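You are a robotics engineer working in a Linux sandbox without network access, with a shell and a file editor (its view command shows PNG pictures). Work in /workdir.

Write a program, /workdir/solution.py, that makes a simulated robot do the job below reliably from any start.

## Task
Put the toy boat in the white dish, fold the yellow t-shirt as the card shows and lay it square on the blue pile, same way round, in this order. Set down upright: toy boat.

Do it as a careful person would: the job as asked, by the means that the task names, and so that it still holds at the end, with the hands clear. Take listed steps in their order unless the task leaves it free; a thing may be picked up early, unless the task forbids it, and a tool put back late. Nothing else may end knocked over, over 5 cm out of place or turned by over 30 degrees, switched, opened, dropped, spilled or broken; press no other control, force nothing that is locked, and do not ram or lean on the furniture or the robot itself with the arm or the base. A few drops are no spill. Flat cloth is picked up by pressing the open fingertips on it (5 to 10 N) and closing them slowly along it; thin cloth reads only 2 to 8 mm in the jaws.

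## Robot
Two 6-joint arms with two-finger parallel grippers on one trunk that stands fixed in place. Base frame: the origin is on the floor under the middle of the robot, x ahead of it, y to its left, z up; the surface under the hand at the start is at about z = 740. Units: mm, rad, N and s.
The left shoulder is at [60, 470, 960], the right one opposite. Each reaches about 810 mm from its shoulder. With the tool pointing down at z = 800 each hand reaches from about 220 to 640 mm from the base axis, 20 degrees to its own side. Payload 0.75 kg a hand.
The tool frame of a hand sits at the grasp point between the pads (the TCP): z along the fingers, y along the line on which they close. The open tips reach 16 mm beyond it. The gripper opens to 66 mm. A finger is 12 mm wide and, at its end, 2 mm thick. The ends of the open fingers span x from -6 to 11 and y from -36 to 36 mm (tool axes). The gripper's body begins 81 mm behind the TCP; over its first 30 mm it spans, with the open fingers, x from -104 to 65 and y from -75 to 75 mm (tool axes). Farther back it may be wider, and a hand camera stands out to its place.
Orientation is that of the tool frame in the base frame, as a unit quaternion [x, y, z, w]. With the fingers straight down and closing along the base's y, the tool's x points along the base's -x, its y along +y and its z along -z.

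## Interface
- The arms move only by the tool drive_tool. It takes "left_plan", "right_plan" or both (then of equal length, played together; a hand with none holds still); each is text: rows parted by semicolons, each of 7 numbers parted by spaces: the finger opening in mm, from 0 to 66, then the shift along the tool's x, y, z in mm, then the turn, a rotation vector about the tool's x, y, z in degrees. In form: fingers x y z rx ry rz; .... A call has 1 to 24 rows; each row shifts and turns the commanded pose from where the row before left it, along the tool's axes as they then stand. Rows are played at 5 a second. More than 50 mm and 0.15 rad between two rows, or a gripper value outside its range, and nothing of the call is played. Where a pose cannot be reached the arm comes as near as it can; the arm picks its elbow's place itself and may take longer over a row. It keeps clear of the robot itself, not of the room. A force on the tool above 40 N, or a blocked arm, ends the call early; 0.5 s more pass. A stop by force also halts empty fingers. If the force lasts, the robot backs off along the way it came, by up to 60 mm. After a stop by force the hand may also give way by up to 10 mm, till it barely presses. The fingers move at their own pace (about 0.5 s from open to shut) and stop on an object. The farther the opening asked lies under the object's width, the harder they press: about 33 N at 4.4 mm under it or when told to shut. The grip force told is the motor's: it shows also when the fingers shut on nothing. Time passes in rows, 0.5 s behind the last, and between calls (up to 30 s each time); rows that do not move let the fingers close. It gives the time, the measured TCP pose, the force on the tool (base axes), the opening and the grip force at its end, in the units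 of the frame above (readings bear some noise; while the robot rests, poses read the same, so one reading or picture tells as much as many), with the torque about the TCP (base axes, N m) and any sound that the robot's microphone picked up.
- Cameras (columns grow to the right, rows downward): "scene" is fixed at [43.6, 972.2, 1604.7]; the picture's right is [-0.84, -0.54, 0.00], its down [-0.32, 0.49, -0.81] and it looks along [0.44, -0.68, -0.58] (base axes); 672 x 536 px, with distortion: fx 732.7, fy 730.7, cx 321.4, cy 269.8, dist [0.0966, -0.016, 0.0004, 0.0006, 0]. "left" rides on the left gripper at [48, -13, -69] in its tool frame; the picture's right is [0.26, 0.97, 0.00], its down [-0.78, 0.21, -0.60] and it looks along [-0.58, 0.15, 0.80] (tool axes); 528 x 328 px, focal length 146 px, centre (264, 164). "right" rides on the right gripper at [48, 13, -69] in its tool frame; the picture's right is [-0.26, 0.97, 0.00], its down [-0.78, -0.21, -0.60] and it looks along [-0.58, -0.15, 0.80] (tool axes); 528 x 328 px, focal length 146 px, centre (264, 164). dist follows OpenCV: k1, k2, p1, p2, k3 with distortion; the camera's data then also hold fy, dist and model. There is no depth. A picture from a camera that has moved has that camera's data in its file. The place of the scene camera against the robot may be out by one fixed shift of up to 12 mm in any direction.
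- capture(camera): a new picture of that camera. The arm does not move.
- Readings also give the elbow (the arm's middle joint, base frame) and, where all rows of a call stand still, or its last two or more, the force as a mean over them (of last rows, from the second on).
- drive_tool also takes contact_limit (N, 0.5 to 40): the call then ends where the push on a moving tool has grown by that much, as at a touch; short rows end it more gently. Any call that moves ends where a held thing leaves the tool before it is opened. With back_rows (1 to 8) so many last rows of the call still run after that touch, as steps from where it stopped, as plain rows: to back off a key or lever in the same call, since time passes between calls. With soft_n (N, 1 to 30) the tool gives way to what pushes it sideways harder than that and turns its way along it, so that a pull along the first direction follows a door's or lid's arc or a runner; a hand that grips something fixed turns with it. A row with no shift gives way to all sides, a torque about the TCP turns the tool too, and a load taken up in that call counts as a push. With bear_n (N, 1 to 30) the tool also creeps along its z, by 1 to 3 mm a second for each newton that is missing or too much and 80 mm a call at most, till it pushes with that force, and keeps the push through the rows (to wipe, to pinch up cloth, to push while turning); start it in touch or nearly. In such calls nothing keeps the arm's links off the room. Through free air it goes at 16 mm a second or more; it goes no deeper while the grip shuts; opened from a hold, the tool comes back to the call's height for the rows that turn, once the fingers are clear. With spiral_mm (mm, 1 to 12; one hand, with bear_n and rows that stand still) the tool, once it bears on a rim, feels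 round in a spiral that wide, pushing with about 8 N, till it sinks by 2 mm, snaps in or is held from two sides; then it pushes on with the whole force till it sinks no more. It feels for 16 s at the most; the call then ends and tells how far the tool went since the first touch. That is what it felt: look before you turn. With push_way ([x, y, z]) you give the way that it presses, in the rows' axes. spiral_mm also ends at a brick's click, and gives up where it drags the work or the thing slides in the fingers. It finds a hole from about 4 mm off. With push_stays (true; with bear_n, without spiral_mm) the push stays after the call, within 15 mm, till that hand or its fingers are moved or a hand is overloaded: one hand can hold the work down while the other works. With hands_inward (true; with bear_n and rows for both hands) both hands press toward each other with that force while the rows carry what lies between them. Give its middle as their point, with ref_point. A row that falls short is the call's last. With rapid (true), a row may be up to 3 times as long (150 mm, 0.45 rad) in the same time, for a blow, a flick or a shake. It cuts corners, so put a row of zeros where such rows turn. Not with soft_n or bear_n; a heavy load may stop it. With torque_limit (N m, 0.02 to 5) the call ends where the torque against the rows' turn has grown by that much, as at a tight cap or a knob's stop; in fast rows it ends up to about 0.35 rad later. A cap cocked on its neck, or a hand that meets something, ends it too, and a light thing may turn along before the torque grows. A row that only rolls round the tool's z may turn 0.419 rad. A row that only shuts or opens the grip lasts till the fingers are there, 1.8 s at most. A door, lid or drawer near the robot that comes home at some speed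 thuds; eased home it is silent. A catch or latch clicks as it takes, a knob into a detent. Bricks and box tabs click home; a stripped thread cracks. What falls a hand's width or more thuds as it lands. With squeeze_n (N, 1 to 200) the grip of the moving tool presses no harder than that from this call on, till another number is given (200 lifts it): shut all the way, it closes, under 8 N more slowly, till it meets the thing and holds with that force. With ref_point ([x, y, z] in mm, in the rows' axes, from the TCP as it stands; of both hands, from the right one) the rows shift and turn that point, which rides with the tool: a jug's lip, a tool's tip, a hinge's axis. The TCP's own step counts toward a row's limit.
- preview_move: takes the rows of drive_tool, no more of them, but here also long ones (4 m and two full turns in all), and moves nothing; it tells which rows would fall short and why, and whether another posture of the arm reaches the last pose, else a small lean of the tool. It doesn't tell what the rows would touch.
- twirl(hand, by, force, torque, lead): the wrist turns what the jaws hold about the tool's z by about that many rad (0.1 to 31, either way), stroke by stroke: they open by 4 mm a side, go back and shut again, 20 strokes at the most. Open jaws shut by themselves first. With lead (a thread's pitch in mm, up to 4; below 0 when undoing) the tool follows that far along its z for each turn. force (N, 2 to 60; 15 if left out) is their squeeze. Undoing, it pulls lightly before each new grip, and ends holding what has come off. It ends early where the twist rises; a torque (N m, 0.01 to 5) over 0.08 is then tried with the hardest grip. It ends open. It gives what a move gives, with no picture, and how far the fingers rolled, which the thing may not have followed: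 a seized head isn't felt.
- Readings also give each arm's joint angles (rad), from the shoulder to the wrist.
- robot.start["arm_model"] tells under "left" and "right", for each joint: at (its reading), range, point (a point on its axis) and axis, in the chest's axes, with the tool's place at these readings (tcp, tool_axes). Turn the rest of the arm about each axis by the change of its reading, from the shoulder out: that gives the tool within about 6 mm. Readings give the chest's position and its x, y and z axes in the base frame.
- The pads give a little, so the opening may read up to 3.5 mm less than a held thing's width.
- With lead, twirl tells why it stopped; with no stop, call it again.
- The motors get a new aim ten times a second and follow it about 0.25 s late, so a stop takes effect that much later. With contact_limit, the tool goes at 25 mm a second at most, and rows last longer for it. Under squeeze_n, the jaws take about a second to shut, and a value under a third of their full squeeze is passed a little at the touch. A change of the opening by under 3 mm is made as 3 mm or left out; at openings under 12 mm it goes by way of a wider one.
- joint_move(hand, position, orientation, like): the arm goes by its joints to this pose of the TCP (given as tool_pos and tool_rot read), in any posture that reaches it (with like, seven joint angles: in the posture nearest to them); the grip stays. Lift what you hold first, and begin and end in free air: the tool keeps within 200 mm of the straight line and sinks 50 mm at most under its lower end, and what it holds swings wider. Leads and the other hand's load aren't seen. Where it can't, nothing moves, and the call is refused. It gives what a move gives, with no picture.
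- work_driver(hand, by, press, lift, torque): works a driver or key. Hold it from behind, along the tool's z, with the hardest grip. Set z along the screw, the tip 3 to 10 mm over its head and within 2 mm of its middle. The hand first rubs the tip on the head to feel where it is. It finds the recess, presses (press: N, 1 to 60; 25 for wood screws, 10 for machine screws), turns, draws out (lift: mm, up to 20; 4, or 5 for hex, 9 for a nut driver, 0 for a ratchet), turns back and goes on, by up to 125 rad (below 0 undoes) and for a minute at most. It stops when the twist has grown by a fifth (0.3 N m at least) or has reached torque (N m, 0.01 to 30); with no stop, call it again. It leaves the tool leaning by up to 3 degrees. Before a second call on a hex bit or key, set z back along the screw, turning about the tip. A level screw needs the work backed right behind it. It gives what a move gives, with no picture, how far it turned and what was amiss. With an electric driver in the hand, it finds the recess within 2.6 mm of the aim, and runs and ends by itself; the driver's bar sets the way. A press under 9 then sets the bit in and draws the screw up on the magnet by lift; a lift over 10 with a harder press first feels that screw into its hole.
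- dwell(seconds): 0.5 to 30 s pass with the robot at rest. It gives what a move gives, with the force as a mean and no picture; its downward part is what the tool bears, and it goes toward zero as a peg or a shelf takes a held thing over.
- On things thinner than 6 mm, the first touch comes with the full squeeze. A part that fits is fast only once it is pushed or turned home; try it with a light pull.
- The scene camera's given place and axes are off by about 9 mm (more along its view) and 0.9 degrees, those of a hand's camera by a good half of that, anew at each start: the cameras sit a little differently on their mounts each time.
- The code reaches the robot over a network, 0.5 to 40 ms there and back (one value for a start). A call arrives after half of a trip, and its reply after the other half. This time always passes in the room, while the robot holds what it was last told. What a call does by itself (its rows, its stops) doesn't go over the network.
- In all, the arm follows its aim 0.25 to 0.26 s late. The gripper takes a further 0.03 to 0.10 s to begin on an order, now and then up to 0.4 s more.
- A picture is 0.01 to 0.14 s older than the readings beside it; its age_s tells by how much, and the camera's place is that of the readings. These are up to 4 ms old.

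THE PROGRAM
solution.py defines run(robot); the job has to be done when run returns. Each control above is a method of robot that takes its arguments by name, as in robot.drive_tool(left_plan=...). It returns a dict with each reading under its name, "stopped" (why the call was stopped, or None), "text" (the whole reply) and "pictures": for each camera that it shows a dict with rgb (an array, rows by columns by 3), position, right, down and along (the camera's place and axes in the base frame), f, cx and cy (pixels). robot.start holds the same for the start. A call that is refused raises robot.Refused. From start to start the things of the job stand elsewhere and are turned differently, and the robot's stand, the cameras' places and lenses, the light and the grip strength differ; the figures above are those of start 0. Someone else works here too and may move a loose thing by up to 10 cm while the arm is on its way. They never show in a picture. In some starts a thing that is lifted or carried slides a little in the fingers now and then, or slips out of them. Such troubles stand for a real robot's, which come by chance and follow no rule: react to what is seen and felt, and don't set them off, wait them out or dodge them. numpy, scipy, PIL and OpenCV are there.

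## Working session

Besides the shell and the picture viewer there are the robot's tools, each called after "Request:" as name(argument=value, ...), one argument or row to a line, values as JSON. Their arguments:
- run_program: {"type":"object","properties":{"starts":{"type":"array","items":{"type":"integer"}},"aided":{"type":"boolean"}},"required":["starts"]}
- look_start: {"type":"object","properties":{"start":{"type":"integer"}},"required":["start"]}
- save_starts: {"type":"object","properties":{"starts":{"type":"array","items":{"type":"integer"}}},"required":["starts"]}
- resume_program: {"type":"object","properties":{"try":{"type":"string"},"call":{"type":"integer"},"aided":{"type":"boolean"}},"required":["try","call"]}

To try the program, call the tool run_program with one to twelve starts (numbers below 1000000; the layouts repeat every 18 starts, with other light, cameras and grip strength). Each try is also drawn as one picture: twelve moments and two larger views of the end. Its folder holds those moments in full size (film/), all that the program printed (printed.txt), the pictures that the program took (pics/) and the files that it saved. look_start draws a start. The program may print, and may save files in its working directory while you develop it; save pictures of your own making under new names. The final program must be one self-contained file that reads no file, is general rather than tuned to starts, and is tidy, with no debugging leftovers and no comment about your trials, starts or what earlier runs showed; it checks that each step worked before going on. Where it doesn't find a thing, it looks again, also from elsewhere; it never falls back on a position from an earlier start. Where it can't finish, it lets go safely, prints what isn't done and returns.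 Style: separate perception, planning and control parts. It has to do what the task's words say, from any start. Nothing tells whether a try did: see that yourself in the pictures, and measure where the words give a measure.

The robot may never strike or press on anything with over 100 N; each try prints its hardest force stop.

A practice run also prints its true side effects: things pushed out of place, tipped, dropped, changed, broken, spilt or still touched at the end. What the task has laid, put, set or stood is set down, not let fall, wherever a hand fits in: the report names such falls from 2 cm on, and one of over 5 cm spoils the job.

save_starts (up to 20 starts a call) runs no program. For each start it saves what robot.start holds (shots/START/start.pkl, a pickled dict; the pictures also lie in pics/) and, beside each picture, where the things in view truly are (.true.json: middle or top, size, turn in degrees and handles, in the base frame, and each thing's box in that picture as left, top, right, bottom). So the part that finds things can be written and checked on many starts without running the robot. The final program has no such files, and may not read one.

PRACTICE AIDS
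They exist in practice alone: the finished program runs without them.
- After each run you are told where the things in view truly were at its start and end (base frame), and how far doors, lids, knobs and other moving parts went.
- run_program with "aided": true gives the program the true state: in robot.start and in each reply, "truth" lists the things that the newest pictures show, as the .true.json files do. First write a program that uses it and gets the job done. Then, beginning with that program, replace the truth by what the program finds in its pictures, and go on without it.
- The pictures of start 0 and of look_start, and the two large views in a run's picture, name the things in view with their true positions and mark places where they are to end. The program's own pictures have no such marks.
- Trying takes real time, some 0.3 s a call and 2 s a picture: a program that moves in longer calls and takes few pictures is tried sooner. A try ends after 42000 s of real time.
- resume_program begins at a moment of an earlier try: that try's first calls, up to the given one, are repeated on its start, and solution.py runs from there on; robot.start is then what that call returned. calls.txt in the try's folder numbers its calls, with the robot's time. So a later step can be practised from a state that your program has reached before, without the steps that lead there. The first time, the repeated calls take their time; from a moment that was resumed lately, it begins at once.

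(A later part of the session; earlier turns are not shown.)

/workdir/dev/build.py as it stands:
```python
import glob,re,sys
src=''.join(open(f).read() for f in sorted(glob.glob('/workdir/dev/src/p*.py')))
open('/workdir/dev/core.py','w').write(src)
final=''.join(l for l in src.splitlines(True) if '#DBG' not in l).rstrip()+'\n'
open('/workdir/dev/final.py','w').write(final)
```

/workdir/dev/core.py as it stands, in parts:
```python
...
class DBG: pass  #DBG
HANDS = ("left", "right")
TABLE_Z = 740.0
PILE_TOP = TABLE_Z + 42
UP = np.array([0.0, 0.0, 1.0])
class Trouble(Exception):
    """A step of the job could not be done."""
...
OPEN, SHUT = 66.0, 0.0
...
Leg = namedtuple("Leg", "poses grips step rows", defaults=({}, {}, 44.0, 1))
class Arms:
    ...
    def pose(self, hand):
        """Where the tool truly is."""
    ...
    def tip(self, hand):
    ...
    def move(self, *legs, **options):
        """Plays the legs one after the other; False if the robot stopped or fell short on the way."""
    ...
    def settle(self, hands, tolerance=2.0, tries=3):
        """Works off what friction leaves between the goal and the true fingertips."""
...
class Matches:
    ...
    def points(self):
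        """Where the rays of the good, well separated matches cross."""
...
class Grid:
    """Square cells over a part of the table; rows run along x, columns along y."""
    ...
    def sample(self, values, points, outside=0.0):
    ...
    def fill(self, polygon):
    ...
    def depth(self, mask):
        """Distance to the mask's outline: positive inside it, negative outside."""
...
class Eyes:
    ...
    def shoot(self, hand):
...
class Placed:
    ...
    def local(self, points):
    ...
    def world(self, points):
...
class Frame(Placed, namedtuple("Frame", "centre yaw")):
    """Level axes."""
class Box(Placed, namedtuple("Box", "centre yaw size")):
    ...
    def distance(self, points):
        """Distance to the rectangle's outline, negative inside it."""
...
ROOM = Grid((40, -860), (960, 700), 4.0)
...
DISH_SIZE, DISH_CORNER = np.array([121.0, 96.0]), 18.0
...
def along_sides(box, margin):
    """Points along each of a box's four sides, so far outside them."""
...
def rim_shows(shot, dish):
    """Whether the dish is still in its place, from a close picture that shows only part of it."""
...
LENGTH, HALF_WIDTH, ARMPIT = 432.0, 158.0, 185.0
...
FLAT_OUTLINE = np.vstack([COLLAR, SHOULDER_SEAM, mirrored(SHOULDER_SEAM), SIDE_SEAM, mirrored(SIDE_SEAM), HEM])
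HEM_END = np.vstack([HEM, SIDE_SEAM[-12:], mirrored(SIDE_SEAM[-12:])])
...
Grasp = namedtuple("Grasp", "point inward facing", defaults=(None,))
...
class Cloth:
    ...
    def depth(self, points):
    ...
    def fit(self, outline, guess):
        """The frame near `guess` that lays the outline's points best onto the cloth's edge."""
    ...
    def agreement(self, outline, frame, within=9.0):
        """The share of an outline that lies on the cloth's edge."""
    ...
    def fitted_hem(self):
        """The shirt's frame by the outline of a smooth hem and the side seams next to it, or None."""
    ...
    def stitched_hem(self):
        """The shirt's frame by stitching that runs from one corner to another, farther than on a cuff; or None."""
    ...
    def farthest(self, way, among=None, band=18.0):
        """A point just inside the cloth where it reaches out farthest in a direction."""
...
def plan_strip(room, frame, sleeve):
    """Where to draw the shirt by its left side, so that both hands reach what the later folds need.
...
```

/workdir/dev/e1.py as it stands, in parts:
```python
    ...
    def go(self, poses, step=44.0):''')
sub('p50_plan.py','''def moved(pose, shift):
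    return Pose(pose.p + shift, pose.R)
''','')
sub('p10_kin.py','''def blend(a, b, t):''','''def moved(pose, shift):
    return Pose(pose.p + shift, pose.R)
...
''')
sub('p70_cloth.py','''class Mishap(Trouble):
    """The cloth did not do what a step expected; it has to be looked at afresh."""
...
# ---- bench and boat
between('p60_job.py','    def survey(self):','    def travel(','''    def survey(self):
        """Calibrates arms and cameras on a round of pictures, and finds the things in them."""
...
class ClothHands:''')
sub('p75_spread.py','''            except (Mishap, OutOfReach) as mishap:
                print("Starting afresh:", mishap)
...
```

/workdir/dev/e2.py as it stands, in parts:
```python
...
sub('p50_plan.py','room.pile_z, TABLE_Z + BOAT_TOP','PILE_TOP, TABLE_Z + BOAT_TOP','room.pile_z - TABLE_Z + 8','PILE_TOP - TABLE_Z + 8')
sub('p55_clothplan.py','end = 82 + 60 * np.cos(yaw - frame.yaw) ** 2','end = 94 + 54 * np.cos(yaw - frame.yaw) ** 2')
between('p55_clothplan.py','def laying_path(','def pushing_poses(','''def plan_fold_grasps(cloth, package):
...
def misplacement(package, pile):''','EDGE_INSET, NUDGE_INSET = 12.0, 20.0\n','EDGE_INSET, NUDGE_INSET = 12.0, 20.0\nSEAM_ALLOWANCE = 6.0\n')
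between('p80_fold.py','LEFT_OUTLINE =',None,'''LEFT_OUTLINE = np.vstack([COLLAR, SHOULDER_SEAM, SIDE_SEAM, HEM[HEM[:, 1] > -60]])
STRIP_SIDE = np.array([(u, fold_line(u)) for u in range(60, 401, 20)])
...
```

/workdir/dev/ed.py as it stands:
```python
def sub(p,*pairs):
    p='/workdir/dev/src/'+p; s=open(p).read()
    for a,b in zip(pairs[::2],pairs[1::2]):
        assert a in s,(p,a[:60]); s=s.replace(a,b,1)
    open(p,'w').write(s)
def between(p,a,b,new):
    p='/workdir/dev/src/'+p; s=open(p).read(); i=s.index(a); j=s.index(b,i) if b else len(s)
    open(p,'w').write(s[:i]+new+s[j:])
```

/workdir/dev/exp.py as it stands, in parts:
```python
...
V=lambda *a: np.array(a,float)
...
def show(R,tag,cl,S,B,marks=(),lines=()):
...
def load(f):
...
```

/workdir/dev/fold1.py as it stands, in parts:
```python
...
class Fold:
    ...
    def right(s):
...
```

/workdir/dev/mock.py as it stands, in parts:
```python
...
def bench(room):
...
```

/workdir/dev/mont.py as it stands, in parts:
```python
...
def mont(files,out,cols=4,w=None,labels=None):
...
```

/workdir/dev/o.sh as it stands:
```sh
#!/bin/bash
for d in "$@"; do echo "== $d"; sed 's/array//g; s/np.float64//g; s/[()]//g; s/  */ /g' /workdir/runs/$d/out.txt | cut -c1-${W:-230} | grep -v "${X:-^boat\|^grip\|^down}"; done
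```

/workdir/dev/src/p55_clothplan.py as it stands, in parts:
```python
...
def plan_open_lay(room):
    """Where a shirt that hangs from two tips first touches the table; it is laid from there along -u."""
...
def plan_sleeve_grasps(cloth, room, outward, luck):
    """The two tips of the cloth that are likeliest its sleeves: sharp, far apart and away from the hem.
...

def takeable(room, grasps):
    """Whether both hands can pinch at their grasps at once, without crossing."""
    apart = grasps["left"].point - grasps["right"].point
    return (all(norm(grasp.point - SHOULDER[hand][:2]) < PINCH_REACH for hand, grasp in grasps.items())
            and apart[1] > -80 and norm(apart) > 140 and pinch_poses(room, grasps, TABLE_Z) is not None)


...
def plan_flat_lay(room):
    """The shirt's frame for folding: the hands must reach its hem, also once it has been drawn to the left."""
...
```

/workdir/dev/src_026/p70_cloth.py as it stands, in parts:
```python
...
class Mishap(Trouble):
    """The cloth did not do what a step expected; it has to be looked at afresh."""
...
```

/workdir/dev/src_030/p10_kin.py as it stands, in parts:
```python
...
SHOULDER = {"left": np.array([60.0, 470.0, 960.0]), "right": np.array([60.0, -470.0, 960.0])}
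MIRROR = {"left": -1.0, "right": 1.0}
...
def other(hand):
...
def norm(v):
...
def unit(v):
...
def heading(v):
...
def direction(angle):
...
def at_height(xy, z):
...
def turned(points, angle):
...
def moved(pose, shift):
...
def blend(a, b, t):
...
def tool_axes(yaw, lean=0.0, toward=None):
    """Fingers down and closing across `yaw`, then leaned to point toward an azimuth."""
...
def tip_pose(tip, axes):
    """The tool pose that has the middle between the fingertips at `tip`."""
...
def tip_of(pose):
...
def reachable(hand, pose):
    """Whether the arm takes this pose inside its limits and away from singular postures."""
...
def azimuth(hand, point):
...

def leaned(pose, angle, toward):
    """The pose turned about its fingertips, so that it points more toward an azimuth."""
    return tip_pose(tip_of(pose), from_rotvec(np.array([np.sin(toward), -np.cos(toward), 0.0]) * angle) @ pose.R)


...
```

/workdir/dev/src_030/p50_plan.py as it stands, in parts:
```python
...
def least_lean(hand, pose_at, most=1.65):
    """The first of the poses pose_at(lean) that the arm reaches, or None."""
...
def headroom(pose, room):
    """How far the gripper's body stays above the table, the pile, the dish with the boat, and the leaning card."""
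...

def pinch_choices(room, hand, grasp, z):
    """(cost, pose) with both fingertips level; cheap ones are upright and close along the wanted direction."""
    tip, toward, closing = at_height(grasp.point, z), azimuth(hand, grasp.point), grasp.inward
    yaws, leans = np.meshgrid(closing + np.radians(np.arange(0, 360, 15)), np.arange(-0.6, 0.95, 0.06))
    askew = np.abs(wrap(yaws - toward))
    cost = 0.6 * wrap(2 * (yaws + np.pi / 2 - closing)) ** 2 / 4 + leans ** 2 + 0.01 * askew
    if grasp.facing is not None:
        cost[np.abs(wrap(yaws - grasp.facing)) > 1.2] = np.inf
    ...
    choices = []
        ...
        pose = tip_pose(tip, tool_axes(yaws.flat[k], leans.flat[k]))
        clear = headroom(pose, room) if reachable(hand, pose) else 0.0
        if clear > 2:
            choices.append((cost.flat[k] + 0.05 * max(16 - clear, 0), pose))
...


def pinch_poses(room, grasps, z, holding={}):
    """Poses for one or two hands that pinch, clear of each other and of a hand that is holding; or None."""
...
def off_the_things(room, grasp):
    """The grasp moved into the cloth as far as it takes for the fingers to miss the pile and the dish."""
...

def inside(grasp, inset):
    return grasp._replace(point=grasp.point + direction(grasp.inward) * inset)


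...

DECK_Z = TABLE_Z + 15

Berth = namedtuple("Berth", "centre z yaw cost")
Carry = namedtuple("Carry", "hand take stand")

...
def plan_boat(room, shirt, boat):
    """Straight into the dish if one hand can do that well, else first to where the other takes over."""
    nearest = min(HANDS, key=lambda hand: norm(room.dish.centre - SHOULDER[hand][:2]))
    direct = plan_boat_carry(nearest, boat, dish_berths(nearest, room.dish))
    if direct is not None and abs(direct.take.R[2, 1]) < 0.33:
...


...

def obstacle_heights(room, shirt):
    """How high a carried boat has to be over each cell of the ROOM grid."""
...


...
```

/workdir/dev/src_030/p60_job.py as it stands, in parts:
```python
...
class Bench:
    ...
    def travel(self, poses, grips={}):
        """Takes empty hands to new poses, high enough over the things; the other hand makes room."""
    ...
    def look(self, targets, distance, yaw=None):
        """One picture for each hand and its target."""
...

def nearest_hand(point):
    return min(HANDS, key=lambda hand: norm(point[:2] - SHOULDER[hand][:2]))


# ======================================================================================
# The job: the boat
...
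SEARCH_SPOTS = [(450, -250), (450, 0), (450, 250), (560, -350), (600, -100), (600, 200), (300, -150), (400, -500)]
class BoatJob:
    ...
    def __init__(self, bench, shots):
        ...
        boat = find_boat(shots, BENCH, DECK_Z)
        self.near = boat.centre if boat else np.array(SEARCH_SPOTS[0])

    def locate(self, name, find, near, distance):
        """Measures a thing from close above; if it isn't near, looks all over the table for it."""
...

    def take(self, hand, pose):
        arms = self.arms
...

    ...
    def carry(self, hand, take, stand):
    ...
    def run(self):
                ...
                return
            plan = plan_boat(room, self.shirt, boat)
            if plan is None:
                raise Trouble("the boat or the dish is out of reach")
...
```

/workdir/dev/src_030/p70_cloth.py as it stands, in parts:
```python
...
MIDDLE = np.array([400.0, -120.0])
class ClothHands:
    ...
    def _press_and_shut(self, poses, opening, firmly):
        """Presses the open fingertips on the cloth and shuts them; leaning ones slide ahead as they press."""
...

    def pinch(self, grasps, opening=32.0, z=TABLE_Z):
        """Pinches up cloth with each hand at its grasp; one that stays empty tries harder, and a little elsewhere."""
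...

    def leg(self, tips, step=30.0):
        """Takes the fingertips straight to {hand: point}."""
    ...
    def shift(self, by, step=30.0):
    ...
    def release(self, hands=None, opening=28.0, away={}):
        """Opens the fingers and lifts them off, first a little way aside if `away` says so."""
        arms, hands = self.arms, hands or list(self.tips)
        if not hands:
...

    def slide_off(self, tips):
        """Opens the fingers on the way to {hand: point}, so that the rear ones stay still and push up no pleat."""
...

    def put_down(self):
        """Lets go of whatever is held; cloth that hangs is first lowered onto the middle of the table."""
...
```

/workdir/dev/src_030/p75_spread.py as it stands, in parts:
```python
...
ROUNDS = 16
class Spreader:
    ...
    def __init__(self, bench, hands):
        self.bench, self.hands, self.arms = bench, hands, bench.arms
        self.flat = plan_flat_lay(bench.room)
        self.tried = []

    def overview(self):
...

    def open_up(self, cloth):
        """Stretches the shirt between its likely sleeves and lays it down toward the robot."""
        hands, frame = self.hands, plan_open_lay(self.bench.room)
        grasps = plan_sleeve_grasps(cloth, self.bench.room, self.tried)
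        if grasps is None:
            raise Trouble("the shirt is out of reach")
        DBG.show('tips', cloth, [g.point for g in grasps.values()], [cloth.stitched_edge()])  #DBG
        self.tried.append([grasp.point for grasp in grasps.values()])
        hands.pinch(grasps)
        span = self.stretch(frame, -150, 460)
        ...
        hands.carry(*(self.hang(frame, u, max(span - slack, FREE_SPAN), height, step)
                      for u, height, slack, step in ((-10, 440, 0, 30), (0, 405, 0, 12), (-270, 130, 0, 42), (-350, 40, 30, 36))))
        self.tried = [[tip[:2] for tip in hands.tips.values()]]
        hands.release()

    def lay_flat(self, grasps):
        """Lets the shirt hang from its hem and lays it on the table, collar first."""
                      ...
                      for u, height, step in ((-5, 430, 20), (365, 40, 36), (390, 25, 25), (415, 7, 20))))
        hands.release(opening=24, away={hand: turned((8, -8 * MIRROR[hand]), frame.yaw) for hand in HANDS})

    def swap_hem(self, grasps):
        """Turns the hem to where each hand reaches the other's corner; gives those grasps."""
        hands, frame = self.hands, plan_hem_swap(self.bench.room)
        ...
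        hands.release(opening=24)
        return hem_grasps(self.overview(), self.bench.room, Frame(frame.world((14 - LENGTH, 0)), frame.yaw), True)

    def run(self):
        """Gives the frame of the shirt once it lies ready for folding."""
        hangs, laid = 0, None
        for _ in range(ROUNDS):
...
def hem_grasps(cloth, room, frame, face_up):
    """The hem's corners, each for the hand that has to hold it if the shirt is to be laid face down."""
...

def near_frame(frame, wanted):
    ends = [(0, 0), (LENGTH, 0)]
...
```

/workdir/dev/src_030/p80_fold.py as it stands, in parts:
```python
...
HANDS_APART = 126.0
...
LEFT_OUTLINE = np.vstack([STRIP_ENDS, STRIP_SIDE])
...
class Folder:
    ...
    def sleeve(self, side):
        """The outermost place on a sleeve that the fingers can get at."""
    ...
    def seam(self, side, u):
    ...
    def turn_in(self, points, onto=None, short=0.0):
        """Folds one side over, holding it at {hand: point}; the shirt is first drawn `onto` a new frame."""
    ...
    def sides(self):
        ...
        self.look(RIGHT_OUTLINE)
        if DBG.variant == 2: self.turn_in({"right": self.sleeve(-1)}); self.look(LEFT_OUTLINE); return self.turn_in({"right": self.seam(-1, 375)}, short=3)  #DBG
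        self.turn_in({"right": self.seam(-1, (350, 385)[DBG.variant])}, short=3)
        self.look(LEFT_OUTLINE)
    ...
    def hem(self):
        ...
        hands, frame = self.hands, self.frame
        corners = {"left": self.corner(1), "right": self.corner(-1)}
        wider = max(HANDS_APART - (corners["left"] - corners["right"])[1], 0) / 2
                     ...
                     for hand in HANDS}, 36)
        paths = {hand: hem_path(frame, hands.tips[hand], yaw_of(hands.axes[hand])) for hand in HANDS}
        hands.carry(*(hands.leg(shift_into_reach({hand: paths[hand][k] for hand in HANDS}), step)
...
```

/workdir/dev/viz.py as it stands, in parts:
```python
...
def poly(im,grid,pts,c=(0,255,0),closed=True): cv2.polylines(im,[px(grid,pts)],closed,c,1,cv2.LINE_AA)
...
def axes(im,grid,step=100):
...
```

```bash
cd /workdir/dev; cat > e31.py <<'EOF'
from ed import *
# A: spreader
sub('p75_spread.py',
'''        self.flat = plan_flat_lay(bench.room)
        self.tried = []
''','''        self.flat, self.open = plan_flat_lay(bench.room), plan_open_lay(bench.room)
        self.last_lay, self.chance = self.open, np.random.default_rng(int(self.arms.time))
''',
'''    def open_up(self, cloth):''','''    def open_up(self, cloth, whim):''',
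'''        hands, frame = self.hands, plan_open_lay(self.bench.room)
        grasps = plan_sleeve_grasps(cloth, self.bench.room, self.tried)
        if grasps is None:
            raise Trouble("the shirt is out of reach")
''','''        hands, frame = self.hands, self.open
        grasps = plan_sleeve_grasps(cloth, self.bench.room, direction(self.last_lay.yaw), lambda: self.chance.normal(0, whim))
        if grasps is None:
            return self.gather(cloth)
''',
'''        self.tried.append([grasp.point for grasp in grasps.values()])
''','',
'''(-270, 130, 0, 42), (-350, 40, 30, 36))))
        self.tried = [[tip[:2] for tip in hands.tips.values()]]
        hands.release()
''','''(-200, 160, 0, 42), (-320, 40, 30, 36))))
        hands.release()
        self.last_lay = frame

    def gather(self, cloth):
        """Takes a shirt that offers no two tips with one hand, and puts it down in the middle of the table."""
        inner = cloth.points[cloth.depth(cloth.points) > 15]
        point = inner[np.argmin(norm(inner - MIDDLE) - 3 * np.minimum(self.bench.room.pile.distance(inner), 50))]
        self.hands.pinch({nearest_hand(point): Grasp(point, 0.0)}, 44)
        self.hands.carry(self.hands.shift(UP * 300))
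        self.hands.put_down()
''',
'''frame.yaw) for hand in HANDS})

    def swap_hem''','''frame.yaw) for hand in HANDS})
        self.last_lay = frame

    def swap_hem''',
'''        return hem_grasps(self.overview(), self.bench.room, Frame(frame.world((14 - LENGTH, 0)), frame.yaw), True)
''','''        grasps = plan_hem_grasps(self.overview(), self.bench.room, Frame(frame.world((14 - LENGTH, 0)), frame.yaw), True)
        if grasps is None:
            raise Mishap("the hem has not come to lie open")
        return grasps

    def hang_by_hem(self, cloth, frame, face_up):
        """Lays the shirt flat if the hands can take its hem; tells whether they could."""
        room = self.bench.room
        grasps = plan_hem_grasps(cloth, room, frame, face_up)
        if grasps is None:
            return False
        DBG.show('hem', cloth, [g.point for g in grasps.values()], [frame.world(HEM_END)])  #DBG
        if not takeable(room, grasps):
            crossed = {other(hand): grasp for hand, grasp in grasps.items()}
            if not takeable(room, crossed):
                return False
            grasps = self.swap_hem(crossed)
        self.lay_flat(grasps)
        return True
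''')
between('p75_spread.py','        hangs, laid = 0, None','def near_frame','''        hangs = stretches = 0
        for _ in range(ROUNDS):
            cloth = self.overview()
            face_up, whole = cloth.printed > 1200, cloth.fit(FLAT_OUTLINE, self.flat)
            print('whole', whole, round(cloth.agreement(FLAT_OUTLINE, whole), 2), near_frame(whole, self.flat))  #DBG
            if not face_up and cloth.agreement(FLAT_OUTLINE, whole) > 0.8 and near_frame(whole, self.flat):
                DBG.show('flat', cloth, [], [whole.world(FLAT_OUTLINE)])  #DBG
                return whole
            frame = cloth.fitted_hem() or cloth.stitched_hem() or (self.flat if hangs and self.last_lay is self.flat else None)
            print('hem fit', 'F' if cloth.fitted_hem() else 'S' if frame else '-', frame, 'print', cloth.printed)  #DBG
            hangs += 1
            try:
                if not (frame and hangs <= 2 and self.hang_by_hem(cloth, frame, face_up)):
                    hangs, stretches = 0, stretches + 1
                    self.open_up(cloth, 50.0 if stretches > 3 else 0.0)
            except Mishap as mishap:
                print("Looking at the shirt again:", mishap)
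                self.hands.put_down()
        raise Trouble("the shirt would not lie flat")


''')
sub('p55_clothplan.py','''def takeable(room''','''def plan_hem_grasps(cloth, room, frame, face_up):
    """The hem's corners, each for the hand that has to hold it if the shirt is to be laid face down; or None."""
    corners = {}
    for hand in HANDS:
        side = MIRROR[hand] if face_up else -MIRROR[hand]
        outward = frame.yaw + side * np.pi / 4
        near = norm(cloth.points - frame.world((LENGTH, side * HALF_WIDTH))) < 110
        if not near.any():
            return None
        corners[hand] = Grasp(cloth.farthest(direction(outward), near, 24), outward + np.pi)
    grasps = {hand: off_the_things(room, corner) for hand, corner in corners.items()}
    wide = norm(corners["left"].point - corners["right"].point) > 1.6 * HALF_WIDTH
    return grasps if wide and None not in grasps.values() else None


def takeable(room''')
# B: pinching
between('p70_cloth.py','    def pinch(self','    def leg(self','''    def _pinch_poses(self, grasps, z):
        """Poses for both hands, or for one at a time where the grasps lie close; then the first leans out of the way."""
        room = self.bench.room
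        poses = pinch_poses(room, grasps, z, {hand: self.arms.goal[hand] for hand in self.tips})
        if poses is None and all(pinch_choices(room, hand, grasp, z) for hand, grasp in grasps.items()):
            if not self.tips:
                return pinch_poses(room, {"right": grasps["right"]}, z)
            (holder,), (grasp,) = self.tips, grasps.values()
            self.axes[holder] = leaned(self.arms.goal[holder], 0.55, heading(grasp.point - self.tips[holder][:2])).R
            self.carry(self.shift(UP * 20, 15))
            poses = pinch_poses(room, grasps, z, {holder: self.arms.goal[holder]})
        if poses is None:
            raise Mishap("the cloth is out of reach")
        return poses

    def pinch(self, grasps, opening=32.0, z=TABLE_Z):
        """Pinches up cloth with each hand at its grasp; one that stays empty tries harder, and a little farther in."""
        misses = {hand: 0 for hand in grasps if hand not in self.tips}
        while misses:
            if max(misses.values()) > 2:
                raise Mishap("the fingers don't catch the cloth")
            poses = self._pinch_poses({hand: inside(grasps[hand], 11.0 * count, (0.0, 0.5, -0.5)[count])
                                       for hand, count in misses.items()}, z)
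            count = max(misses[hand] for hand in poses)
            self._press_and_shut(poses, min(opening + 11.0 * count, OPEN), firmly=count > 0)
            self.release([hand for hand in poses if self.arms.opening[hand] < 1.0])
            misses = {hand: count + (hand in poses) for hand, count in misses.items() if hand not in self.tips}

''')
sub('p70_cloth.py','''arms, hands = self.arms, hands or list(self.tips)''','''arms, hands = self.arms, list(self.tips) if hands is None else hands''')
between('p70_cloth.py','    def slide_off','    def put_down','''    def true_up(self):
        """Works off each hand's sag and their common drift, but not the cloth's pull between them; gives what it added."""
        wanted = dict(self.tips)
        for _ in range(3):
            off = {hand: self.arms.tip(hand) - tip for hand, tip in wanted.items()}
            print('  true up', off)  #DBG
            drift = sum(off.values()) / 2
            if norm(drift[:2]) < 3 and abs((off["left"] - off["right"])[2]) < 2.5:
                break
            self.carry(self.leg({hand: self.tips[hand] - at_height(drift, off[hand][2]) for hand in wanted}))
        return {hand: self.tips[hand] - tip for hand, tip in wanted.items()}

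''')
sub('p50_plan.py','''def inside(grasp, inset):
    return grasp._replace(point=grasp.point + direction(grasp.inward) * inset)''','''def inside(grasp, inset, turn=0.0):
    return grasp._replace(point=grasp.point + direction(grasp.inward) * inset, inward=grasp.inward + turn)''',
'''        clear = headroom(pose, room) if reachable(hand, pose) else 0.0
''','''        clear = min(headroom(pose, room), finger_room(pose, room)) if reachable(hand, pose) else 0.0
''',
'''def pinch_choices(''','''def finger_room(pose, room):
    """How far open fingertips on the table stay from the dish and the pile."""
    tips = tip_of(pose) + np.outer([-25, 0, 25], pose.R[:, 1])
    return min(thing.distance(tips).min() for thing in (room.dish, room.pile)) - 9 if tips[1, 2] < PILE_TOP - 10 else np.inf


def pinch_choices(''')
between('p80_fold.py','''        corners = {"left": self.corner(1)''','''        paths = {hand: hem_path''','''        left, right = self.corner(1) - (2, 6), self.corner(-1)
        right[1] -= np.clip(HANDS_APART - (left - right)[1], 0, 12)
        print('hem', left, right)  #DBG
        hands.pinch({hand: Grasp(frame.world(corner), frame.yaw + np.pi - MIRROR[hand] * 0.6, frame.yaw + MIRROR[hand] * 1.2)
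                     for hand, corner in zip(HANDS, (left, right))}, 36)
''')
sub('p80_fold.py','''        if DBG.variant == 2: self.turn_in({"right": self.sleeve(-1)}); self.look(LEFT_OUTLINE); return self.turn_in({"right": self.seam(-1, 375)}, short=3)  #DBG
''','','(350, 385)[DBG.variant]','385')
# C: nudge
sub('p50_plan.py','''def obstacle_heights(''','''def plan_dish_nudge(room, shirt, boat):
    """How shut fingers slide a dish that is in the way of the folding a little aside: (hand, first, last); or None.

    They draw it by its far wall from inside, or else push the middle of a side.
    """
    ground, table, heap = (ROOM.depth(mask) for mask in (ROOM.fill(FOLDING_GROUND), ROOM.fill(room.table), shirt))

    def clearance(dish):
        return -ROOM.sample(ground, along_sides(dish, 0)).max()

    def free(points):
        return min(*(thing.distance(points).min() for thing in (room.pile, room.card, boat)),
                   ROOM.sample(table, points).min() - 10, 10 - ROOM.sample(heap, points).max())

    dish, hand = room.dish, nearest_hand(room.dish.centre)
    best, best_score = None, clearance(dish) + 10 if clearance(dish) < 50 else np.inf
    for spoke, wall in itertools.product(np.mgrid[-1:2, -1:2].reshape(2, -1).T * (DISH_SIZE / 2 - DISH_CORNER), (1, -1)):
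        way = turned(unit(spoke), dish.yaw)
        place, touch = dish._replace(centre=dish.centre + way * NUDGE), wall * (norm(spoke) + DISH_CORNER - 2) - 7
        tips = at_height(dish.centre + np.outer([touch - 20, touch + NUDGE], way), TABLE_Z + 12)
        poses = [least_lean(hand, lambda lean: tip_pose(tip, tool_axes(azimuth(hand, tip), lean)), 0.75) for tip in tips]
        if (None in poses or wall < 0 and spoke.all() or free(tips) < 20 or norm(place.centre - SHOULDER[hand][:2]) > 730
                or free(along_sides(place, 0)) < min(free(along_sides(dish, 0)), 12)):
            continue
        if clearance(place) + wall > best_score:
            best, best_score = (hand, *poses), clearance(place) + wall
    return best


def obstacle_heights(''',
'''DECK_Z = TABLE_Z + 15
''','''DECK_Z = TABLE_Z + 15
NUDGE = 36.0
FOLDING_GROUND = [(200, -100), (450, 90), (570, 10), (650, -120), (680, -280), (400, -480), (200, -400)]
''',
'''    nearest = min(HANDS, key=lambda hand: norm(room.dish.centre - SHOULDER[hand][:2]))
''','''    nearest = nearest_hand(room.dish.centre)
''')
sub('p60_job.py','''def nearest_hand(point):
    return min(HANDS, key=lambda hand: norm(point[:2] - SHOULDER[hand][:2]))


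''','',
'''np.array(SEARCH_SPOTS[0])
''','''np.array(SEARCH_SPOTS[0])
        self.nudged = False
''',
'''    def take(self, hand, pose):''','''    def nudge_dish(self, hand, first, last):
        arms = self.arms
        self.bench.travel({hand: moved(first, UP * 45)}, {hand: 30.0})
        if rim_shows(self.bench.eyes.shoot(hand), self.bench.room.dish):
            arms.move(Leg({hand: moved(first, UP * 8)}, {hand: SHUT}, step=12))
            arms.settle([hand])
            arms.move(Leg({hand: first}), Leg({hand: last}, step=7))
            print('nudged', tip_of(first), tip_of(last), arms.tip(hand) - tip_of(last), arms.force[hand])  #DBG
            arms.move(Leg({hand: moved(blend(last, first, 0.4), UP * 50)}, step=15))
            self.nudged = True

    def take(self, hand, pose):''',
'''            plan = plan_boat(room, self.shirt, boat)
''','''            nudge = None if self.nudged else plan_dish_nudge(room, self.shirt, boat)
            if nudge:
                self.nudge_dish(*nudge)
                continue
            plan = plan_boat(room, self.shirt, boat)
''')
sub('p10_kin.py','''def leaned(pose''','''def nearest_hand(point):
    return min(HANDS, key=lambda hand: norm(point[:2] - SHOULDER[hand][:2]))


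def leaned(pose''')
EOF
python3 e31.py && python3 build.py; grep -h "^\[.*\] st " ../runs/02[89]_*/out.txt ../runs/030_*/out.txt | awk '{print $(NF-3),$(NF-2),$(NF-1),$NF}' | head -0; for d in ../runs/02[89]_* ../runs/030_*; do l=$(grep -h "\] [0-9][0-9]pile " $d/out.txt | awk '{print $NF}'); [ -n "$l" ] && echo $d $l; done; grep -h "^boat" ../runs/028_start{3,4,11}/out.txt ../runs/029_start14/out.txt ../runs/030_start{29,32,39,40}/out.txt | cut -c1-150
```

```text
../runs/028_start0 828.0
../runs/028_start10 827.0
../runs/028_start2 826.0
../runs/028_start4 825.0 826.0 824.0 825.0
../runs/028_start5 831.0
../runs/028_start6 837.0
../runs/028_start8 829.0
../runs/028_start9 842.0
../runs/029_start12 832.0
../runs/029_start13 836.0
../runs/029_start15 827.0
../runs/029_start16 827.0
../runs/029_start17 820.0
../runs/029_start18 825.0
../runs/029_start19 825.0
../runs/029_start23 832.0
../runs/030_start24 831.0
../runs/030_start25 823.0
../runs/030_start26 831.0
../runs/030_start27 822.0
../runs/030_start28 827.0
../runs/030_start32 830.0
../runs/030_start35 825.0
boat Box(centre=array([ 528.4, -186.9]), yaw=np.float64(2.798234601469678), size=array([58.1, 27.5])) [537.0, -186.0, 757.0]
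boat Box(centre=array([482.3, -21.2]), yaw=np.float64(2.2955467502976203), size=array([58.2, 29.2])) [491.0, -19.0, 757.0]
boat Box(centre=array([526.5,  94.4]), yaw=np.float64(2.483257047758114), size=array([59.5, 26.8])) [532.0, 99.0, 762.0]
boat Box(centre=array([ 476.8, -296.9]), yaw=np.float64(0.826197464330148), size=array([58.6, 27.6])) [478.0, -294.0, 757.0]
boat Box(centre=array([ 440.4, -204.8]), yaw=np.float64(0.8072139460645055), size=array([58.6, 27. ])) [441.0, -202.0, 757.0]
boat Box(centre=array([633.6, -96.8]), yaw=np.float64(-1.114820650406159), size=array([26.9, 22.5])) [651.0, -83.0, 762.0]
boat Box(centre=array([635.6, -94.3]), yaw=np.float64(1.4899471499746038), size=array([33.2, 31.9])) [651.0, -83.0, 762.0]
boat Box(centre=array([ 497. , -170.5]), yaw=np.float64(2.260592226870159), size=array([57.8, 26.8])) [503.0, -167.0, 757.0]
boat Box(centre=array([519.1, -60.9]), yaw=np.float64(-0.7604748762556497), size=array([56.9, 28.7])) [526.0, -58.0, 757.0]
boat Box(centre=array([568.9, 128.8]), yaw=np.float64(-0.5759256014039345), size=array([61. , 27.5])) [573.0, 131.0, 762.0]
boat Box(centre=array([568.3, 129.3]), yaw=np.float64(-0.5669232912706192), size=array([61.2, 27.7])) [573.0, 131.0, 762.0]
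boat Box(centre=array([ 493.1, -269.4]), yaw=np.float64(-1.183441324931115), size=array([59.7, 28.4])) [501.0, -267.0, 757.0]
boat Box(centre=array([457.8, -20.9]), yaw=np.float64(-0.7709821155830632), size=array([58.5, 28.8])) [465.0, -17.0, 757.0]
boat Box(centre=array([ 496.8, -169.1]), yaw=np.float64(2.266398699397089), size=array([57.8, 26.9])) [503.0, -167.0, 757.0]
boat Box(centre=array([ 414.2, -168.4]), yaw=np.float64(2.52494072757186), size=array([57.4, 26.9])) [420.0, -167.0, 757.0]
boat Box(centre=array([515.3, -60.6]), yaw=np.float64(-0.7471933569354032), size=array([57.1, 28.7])) [523.0, -58.0, 757.0]
boat Box(centre=array([570.3, 127. ]), yaw=np.float64(-0.595440107497847), size=array([60.4, 26.7])) [575.0, 128.0, 762.0]
boat Box(centre=array([570.3, 127.5]), yaw=np.float64(-0.5852898945687457), size=array([60.3, 27.1])) [575.0, 128.0, 762.0]
boat Box(centre=array([ 494. , -269.7]), yaw=np.float64(-1.1870579818244487), size=array([58.5, 27.8])) [501.0, -267.0, 757.0]
boat Box(centre=array([462.5, -14. ]), yaw=np.float64(-0.7038606673893604), size=array([56.9, 28.5])) [469.0, -10.0, 757.0]
boat Box(centre=array([611. ,  82.4]), yaw=np.float64(-0.6150505184122714), size=array([62.9, 27.8])) [615.0, 85.0, 762.0]
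boat Box(centre=array([610.9,  82.4]), yaw=np.float64(-0.6202796159042983), size=array([63.2, 27.6])) [615.0, 85.0, 762.0]
boat Box(centre=array([ 528.1, -186.7]), yaw=np.float64(2.799072196140916), size=array([58.9, 27.8])) [537.0, -186.0, 757.0]
boat Box(centre=array([485.5, -21.6]), yaw=np.float64(2.2581757960538535), size=array([58.2, 29.7])) [495.0, -20.0, 757.0]
boat Box(centre=array([523.6,  93.2]), yaw=np.float64(2.4656999794774146), size=array([60.3, 27.9])) [529.0, 98.0, 762.0]
boat Box(centre=array([523.3,  93.9]), yaw=np.float64(2.468166891887687), size=array([61.1, 28.1])) [529.0, 98.0, 762.0]
boat Box(centre=array([ 478. , -297.9]), yaw=np.float64(0.833095233181124), size=array([59.5, 28. ])) [478.0, -294.0, 757.0]
boat Box(centre=array([653. , -89.2]), yaw=np.float64(0.5745265663279708), size=array([67.3, 28.2])) [650.0, -86.0, 762.0]
```

```bash
cd /workdir/dev; cat > t36.py <<'EOF'
from t34 import *
import re
G=Grid((140,-520),(860,420),2.0); ims=[];ns=[]; NEW={}
for n in sorted(R,key=lambda n:(n%18,n)):
    cl,t,room,_,_=R[n]; f=glob.glob(f'../runs/0[23][089]_start{n}/out.txt')[-1]
    l=[l for l in open(f) if l.startswith('boat')][0]; v=[float(x) for x in re.findall(r'-?\d+\.\d*',l)]; boat=Box(V(*v[:2]),v[2],V(*v[3:5]))
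    shirt=CLOTH.sample(cl.mask,ROOM.xy)>0.5; t0=time.time(); p=plan_dish_nudge(room,shirt,boat); NEW[n]=room
    if not p: continue
    a,b=tip_of(p[1]),tip_of(p[2]); d0=room.dish; room=NEW[n]=room._replace(dish=d0._replace(centre=d0.centre+unit(b-a)[:2]*NUDGE))
    print(n,p[0],a,b,np.degrees(np.arccos(-p[2].R[2,2])),round(time.time()-t0,2))
    im=np.full(G.shape+(3,),255,np.uint8); axes(im,G)
    for q in cl.points[::5]: dot(im,G,q,(0,200,255),1)
    poly(im,G,room.table,(0,0,0)); poly(im,G,room.card.corners(),(100,100,100)); poly(im,G,room.pile.corners(),(255,0,0)); poly(im,G,room.dish.corners(),(0,0,255));poly(im,G,d0.corners(),(180,180,255)); poly(im,G,boat.corners(),(0,0,120)); poly(im,G,np.array([a,b])[:,:2],(0,0,0))
    with contextlib.redirect_stdout(io.StringIO()): f=plan_flat_lay(room); s=plan_strip(room,f,V(125,215))
    poly(im,G,f.world(SHIRT_FOOTPRINT),(0,160,0)); poly(im,G,s.world(V((0,91),(432,78),(432,-78),(0,-91))),(200,0,200))
    g={'left':Grasp(s.world((418,62)),s.yaw+np.pi+0.6,s.yaw-1.2),'right':Grasp(s.world((420,-68)),s.yaw+np.pi-0.6,s.yaw+1.2)}
    c=pinch_choices(room,'left',g['left'],TABLE_Z); print('    left choices',len(c),c[0][0] if c else None,pinch_poses(room,g,TABLE_Z) is not None,f.local(s.centre))
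    ims.append(im); ns.append('%d L%d'%(n,n%18))
mont(ims,'/tmp/m.png',3,470,ns); pickle.dump(NEW,open('rooms2.pkl','wb'))
EOF
python3 t36.py
```

```text
3 left [543.8 130.4 752. ] [572.4 178.5 752. ] 0.0 0.02
    left choices 24 0.1719296891744469 True [40. 65.]
21 left [544.1 130.7 752. ] [573.  178.7 752. ] 0.0 0.02
    left choices 24 0.1719296891744469 True [40. 65.]
39 left [542.5 130.8 752. ] [569.9 179.7 752. ] 0.0 0.02
    left choices 24 0.1719296891744469 True [40. 65.]
4 right [576.9 -70.7 752. ] [630.7 -86.1 752. ] 27.501974166279503 0.05
    left choices 0 None False [ 25. 100.]
22 right [576.1 -67.5 752. ] [629.8 -83.4 752. ] 27.501974166279503 0.04
    left choices 0 None False [45. 90.]
40 right [579.3 -68.7 752. ] [632.6 -86.  752. ] 28.647889756541144 0.04
    left choices 0 None False [ 25. 100.]
11 left [582.2 139.9 752. ] [629.9 169.1 752. ] 14.896902673401382 0.03
    left choices 48 0.10438193841179 True [ 40. 105.]
29 left [582.7 139.5 752. ] [631.2 167.5 752. ] 16.04281826366306 0.03
    left choices 48 0.17235680041074886 True [ 40. 105.]
32 left [625.1 112.1 752. ] [649.6 162.4 752. ] 20.626480624709625 0.04
    left choices 5 0.7048622710506321 True [ 35. 105.]
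```

View /tmp/m.png

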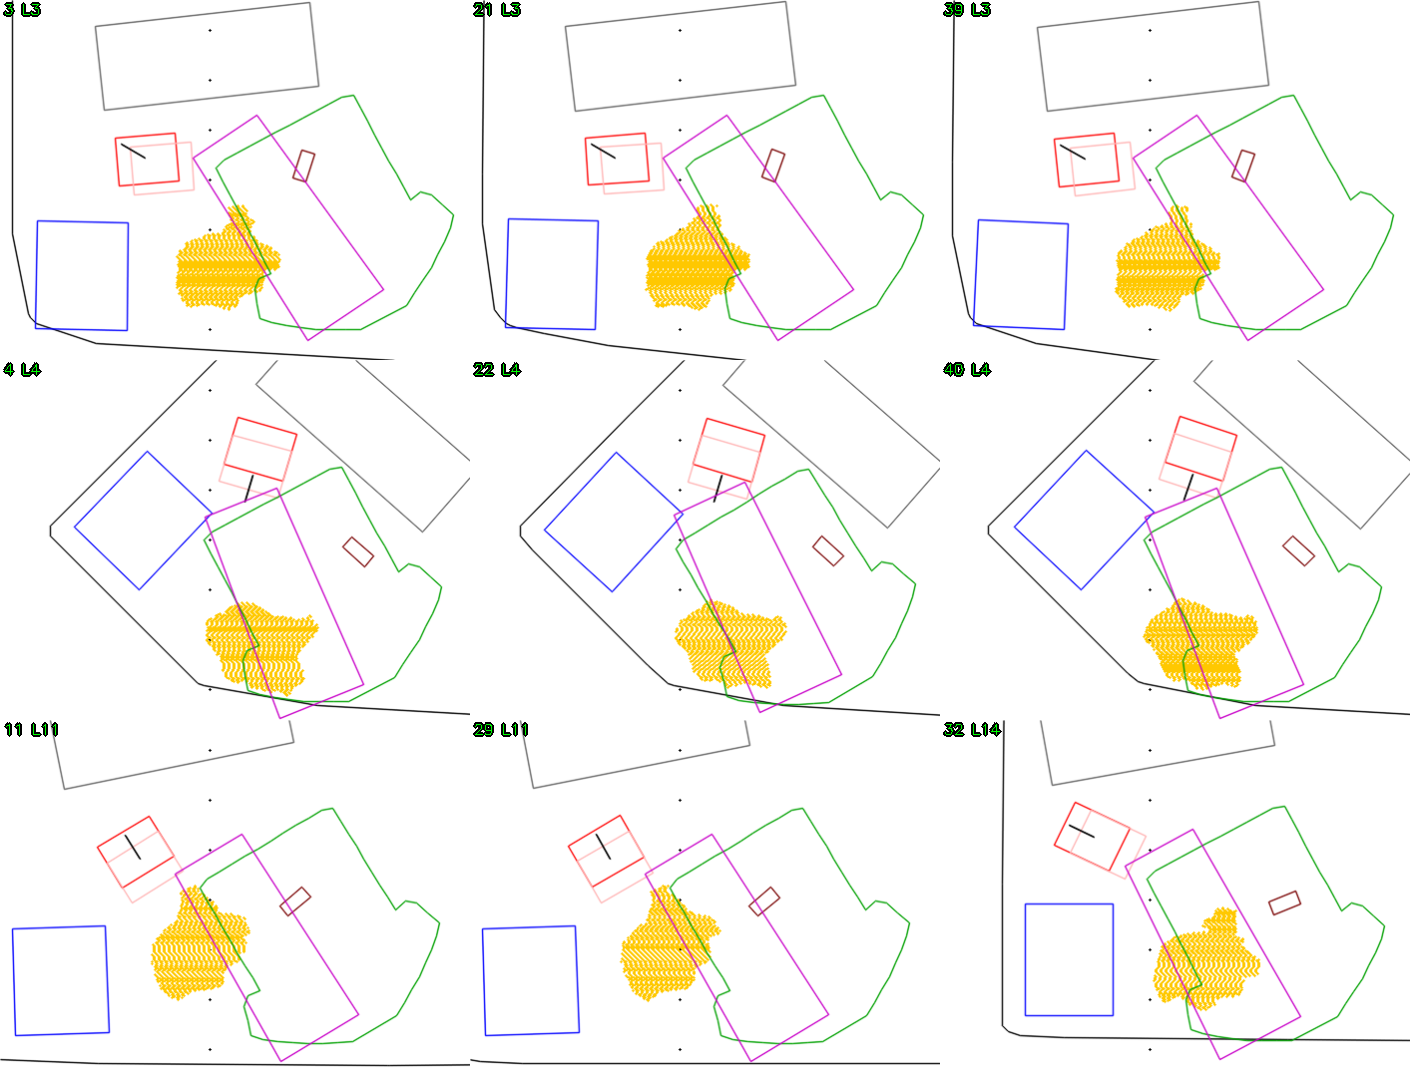

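```bash
cd /workdir/dev; python3 - <<'EOF'
import cv2,numpy as np,glob
ims=[]
for f in ['028_start4/v_*hemdown.png','030_start24/v_*hemdown.png','030_start27/v_*mid.png','030_start26/v_*hem.png']:
    g=sorted(glob.glob('../runs/'+f))
    if g: ims.append(cv2.resize(cv2.imread(g[0]),None,fx=1.2,fy=1.2,interpolation=cv2.INTER_CUBIC))
while len(ims)<4: ims.append(ims[0]*0)
im=np.vstack([np.hstack(ims[:2]),np.hstack(ims[2:])]); cv2.imwrite('/tmp/m.png',(255*(im/255)**0.65).astype(np.uint8))
EOF
X='^boat\|^grip\|^down\|stretch\|^whole\|^rim\|^dish' W=200 ./o.sh 028_start4 029_start22 | grep -A12 "^strip" | cut -c1-200 | head -50; grep -A3 "^hem {" ../runs/028_start4/out.txt ../runs/029_start22/out.txt | cut -c1-300
```

```text
../runs/028_start4/out.txt:hem {'left': array([399.3,  53.8]), 'right': array([391.4, -53.9])}
../runs/028_start4/out.txt-  shut 1.5 ('left', 2.0, 26.3, array([508.6, -38. , 740. ]), array([ 2.2, -8. ,  7.2]), -27, 41) ('right', 3.0, 32.9, array([ 569.1, -148.1,  740. ]), array([ 4.5,  4.4, 11.7]), 93, 45)
../runs/028_start4/out.txt-[261 t=311.4 r=3395] hemdown [[304.0, -254.0, 776.0], [334.0, -270.0, 765.0], [333.0, -301.0, 771.0], [323.0, -243.0, 762.0]] [222.0, -287.0, 742.0] [ 265.6 -193.9  780.9] [ 335.8 -302.7  787.2] [1.8, 2.8]
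../runs/028_start4/out.txt-package Box(centre=array([ 321.7, -236.3]), yaw=np.float64(0.49077645753062665), size=array([226.3, 198.4])) -4.4 [array([221.6,  67.8]), array([217.4, -84.6])]
```

View /tmp/m.png

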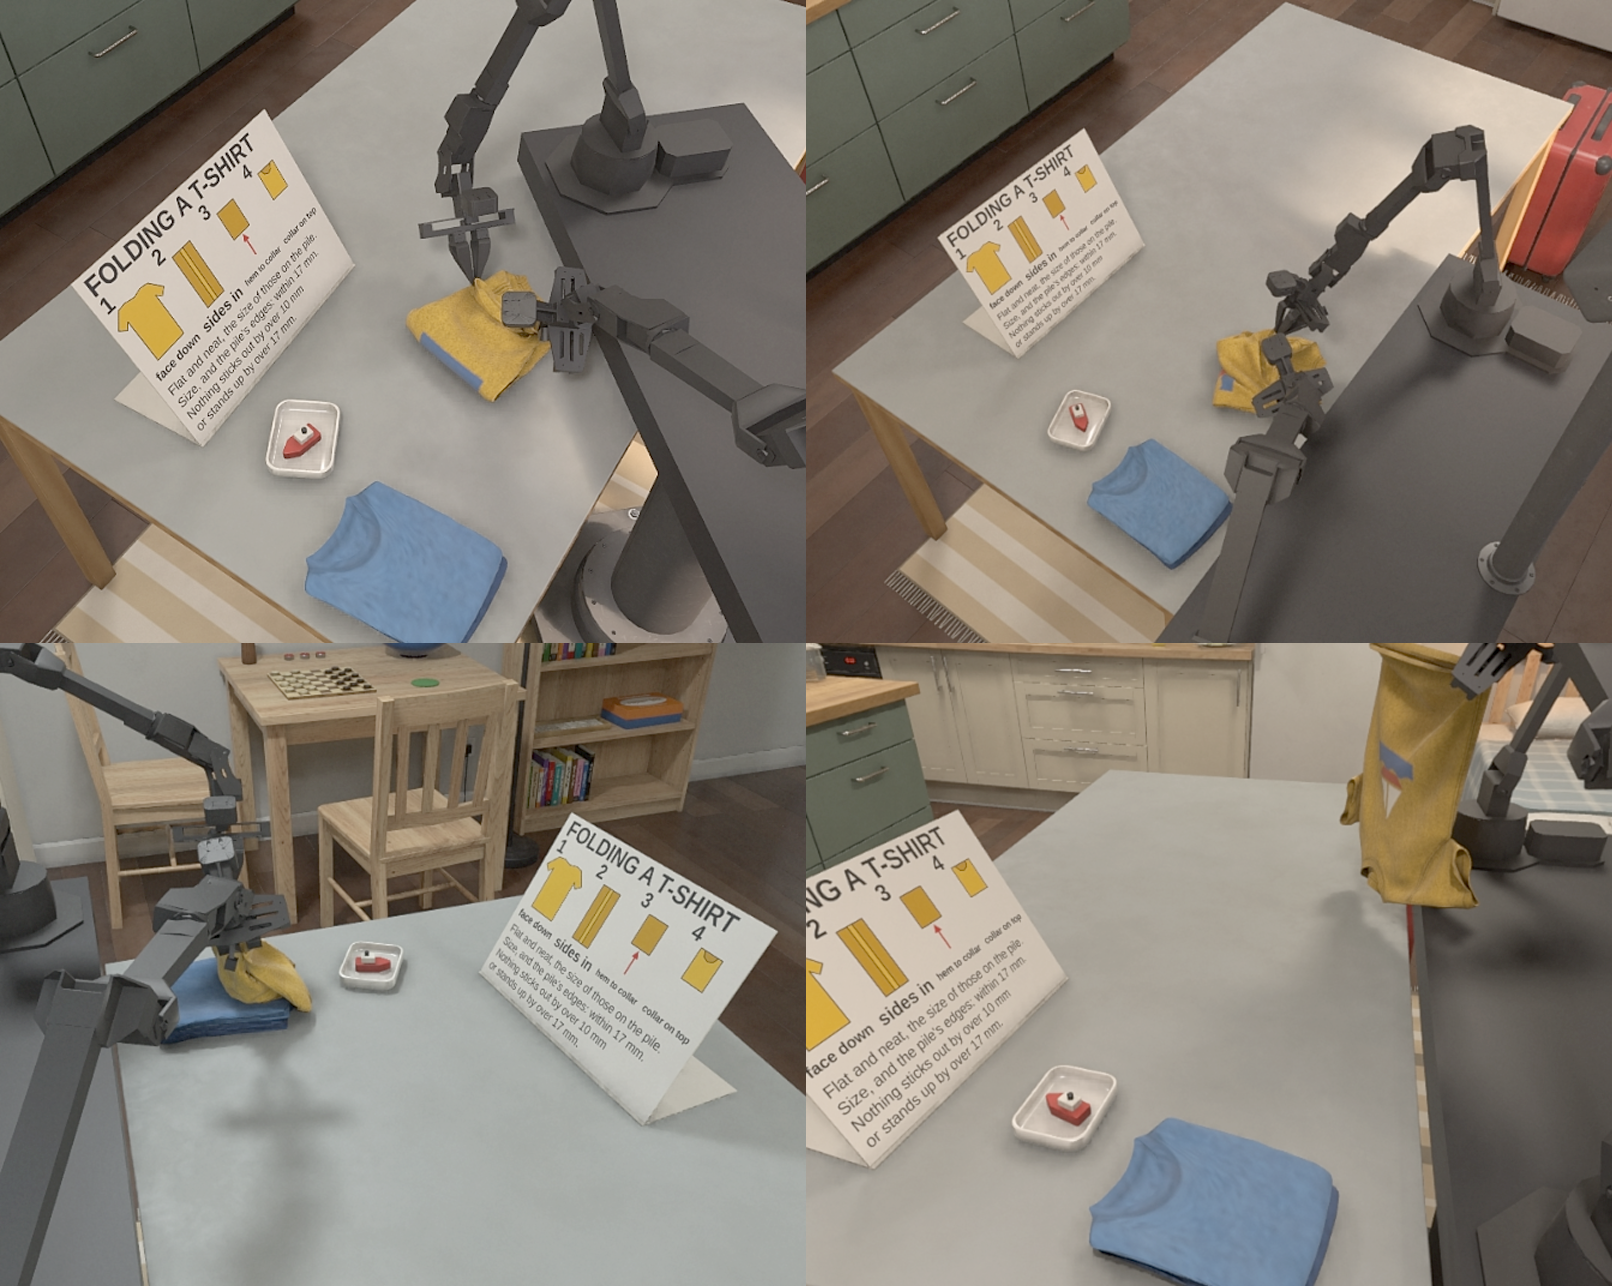

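```bash
cd /workdir/dev; cat > e32.py <<'EOF'
from ed import *
between('p10_kin.py',"# The gripper's body, its camera","def hand_gap",'''def points_in(boxes):
    return np.array([point for box in boxes for point in itertools.product(*np.linspace(*box, 4).T)])


# Corners of boxes in the tool's axes: round the gripper's body, its fingers, their tips, its camera and the wrist.
GRIPPER_BOXES = np.array([[[-104, -75, -135], [65, 75, -81]], [[-15, -50, -81], [15, 50, -20]],
                          [[-8, -30, -20], [11, 30, 16]], [[28, -34, -95], [62, 34, -60]],
                          [[-50, -50, -250], [50, 50, -135]]], float)
GRIPPER_POINTS = points_in(GRIPPER_BOXES)
# More closely, the body is a cross of the fingers' rail and a bracket.
BODY_POINTS = points_in([[[-40, -75, -135], [40, 75, -81]], [[-104, -34, -135], [65, 34, -81]], *GRIPPER_BOXES[3:]])


def body_points(pose):
    """Points all over the gripper behind its fingers."""
    return pose.p + BODY_POINTS @ pose.R.T


''')
EOF
python3 e32.py; python3 build.py; cat > t37.py <<'EOF'
from exp import *
import io,contextlib
N=pickle.load(open('rooms2.pkl','rb'))
for n in (4,32,3):
    room=N[n]
    with contextlib.redirect_stdout(io.StringIO()): f=plan_flat_lay(room); s=plan_strip(room,f,V(125,215))
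    print(n,f,s)
    for u in range(440,350,-15):
        row=[]
        for v in range(90,10,-10):
            c=pinch_choices(room,'left',Grasp(s.world((u,v)),s.yaw+np.pi+0.6,s.yaw-1.2),TABLE_Z); row.append('%2d/%.1f'%(len(c),c[0][0]) if c else '   -  ')
        print(u,*row)
EOF
python3 t37.py
```

```text
4 Frame(centre=array([ 200., -324.]), yaw=np.float64(0.4886921905584123)) Frame(centre=array([ 175.1, -224. ]), yaw=np.float64(0.3839724354387525))
440    -      -      -      -      -      -      -      -  
425    -      -      -      -      -      -      -      -  
410    -      -      -      -      -      -    2/0.8  1/1.1
395    -      -    6/1.1 11/0.9 11/0.7  8/0.6  5/0.4  2/0.9
380 45/0.7 33/0.5 26/0.4 19/0.2 17/0.2 14/0.3 10/0.3  7/0.4
365 52/0.1 40/0.1 34/0.1 30/0.1 22/0.2 18/0.2 15/0.3 11/0.4
32 Frame(centre=array([ 242., -330.]), yaw=np.float64(0.4886921905584123)) Frame(centre=array([ 223.6, -220.9]), yaw=np.float64(0.4886921905584123))
440    -      -      -      -    3/1.1  4/0.8  2/0.8    -  
425    -    5/1.2  5/1.0  6/0.9  2/0.7  2/0.7  1/0.4  1/0.9
410 19/0.7 17/0.5 13/0.5  5/0.9  2/0.9  4/0.4  3/0.3  2/0.4
395 27/0.2 18/0.3 19/0.3 11/0.6  5/0.3  3/0.4  2/0.7  3/0.5
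380 35/0.1 27/0.1 19/0.3 13/0.2  8/0.3  7/0.3  7/0.3  6/0.4
365 43/0.0 29/0.1 22/0.2 18/0.2 13/0.3  8/0.2  8/0.3  7/0.3
3 Frame(centre=array([ 224., -348.]), yaw=np.float64(0.4886921905584123)) Frame(centre=array([ 228.8, -271.8]), yaw=np.float64(0.5934119456780721))
440  2/1.3  6/0.9 15/0.7 14/0.4  7/0.2  3/0.9    -      -  
425  6/0.9 15/0.6 28/0.3 20/0.2 16/0.2 10/0.3  5/0.4  3/0.5
410 23/0.5 44/0.3 34/0.1 27/0.2 18/0.2 12/0.3  8/0.4  5/0.5
395 58/0.2 47/0.1 37/0.1 28/0.2 24/0.2 19/0.3 12/0.3  8/0.4
380 62/0.1 53/0.1 40/0.1 35/0.2 31/0.2 22/0.3 16/0.3 12/0.4
365 69/0.1 62/0.1 42/0.1 38/0.1 35/0.2 28/0.2 20/0.3 17/0.4
```

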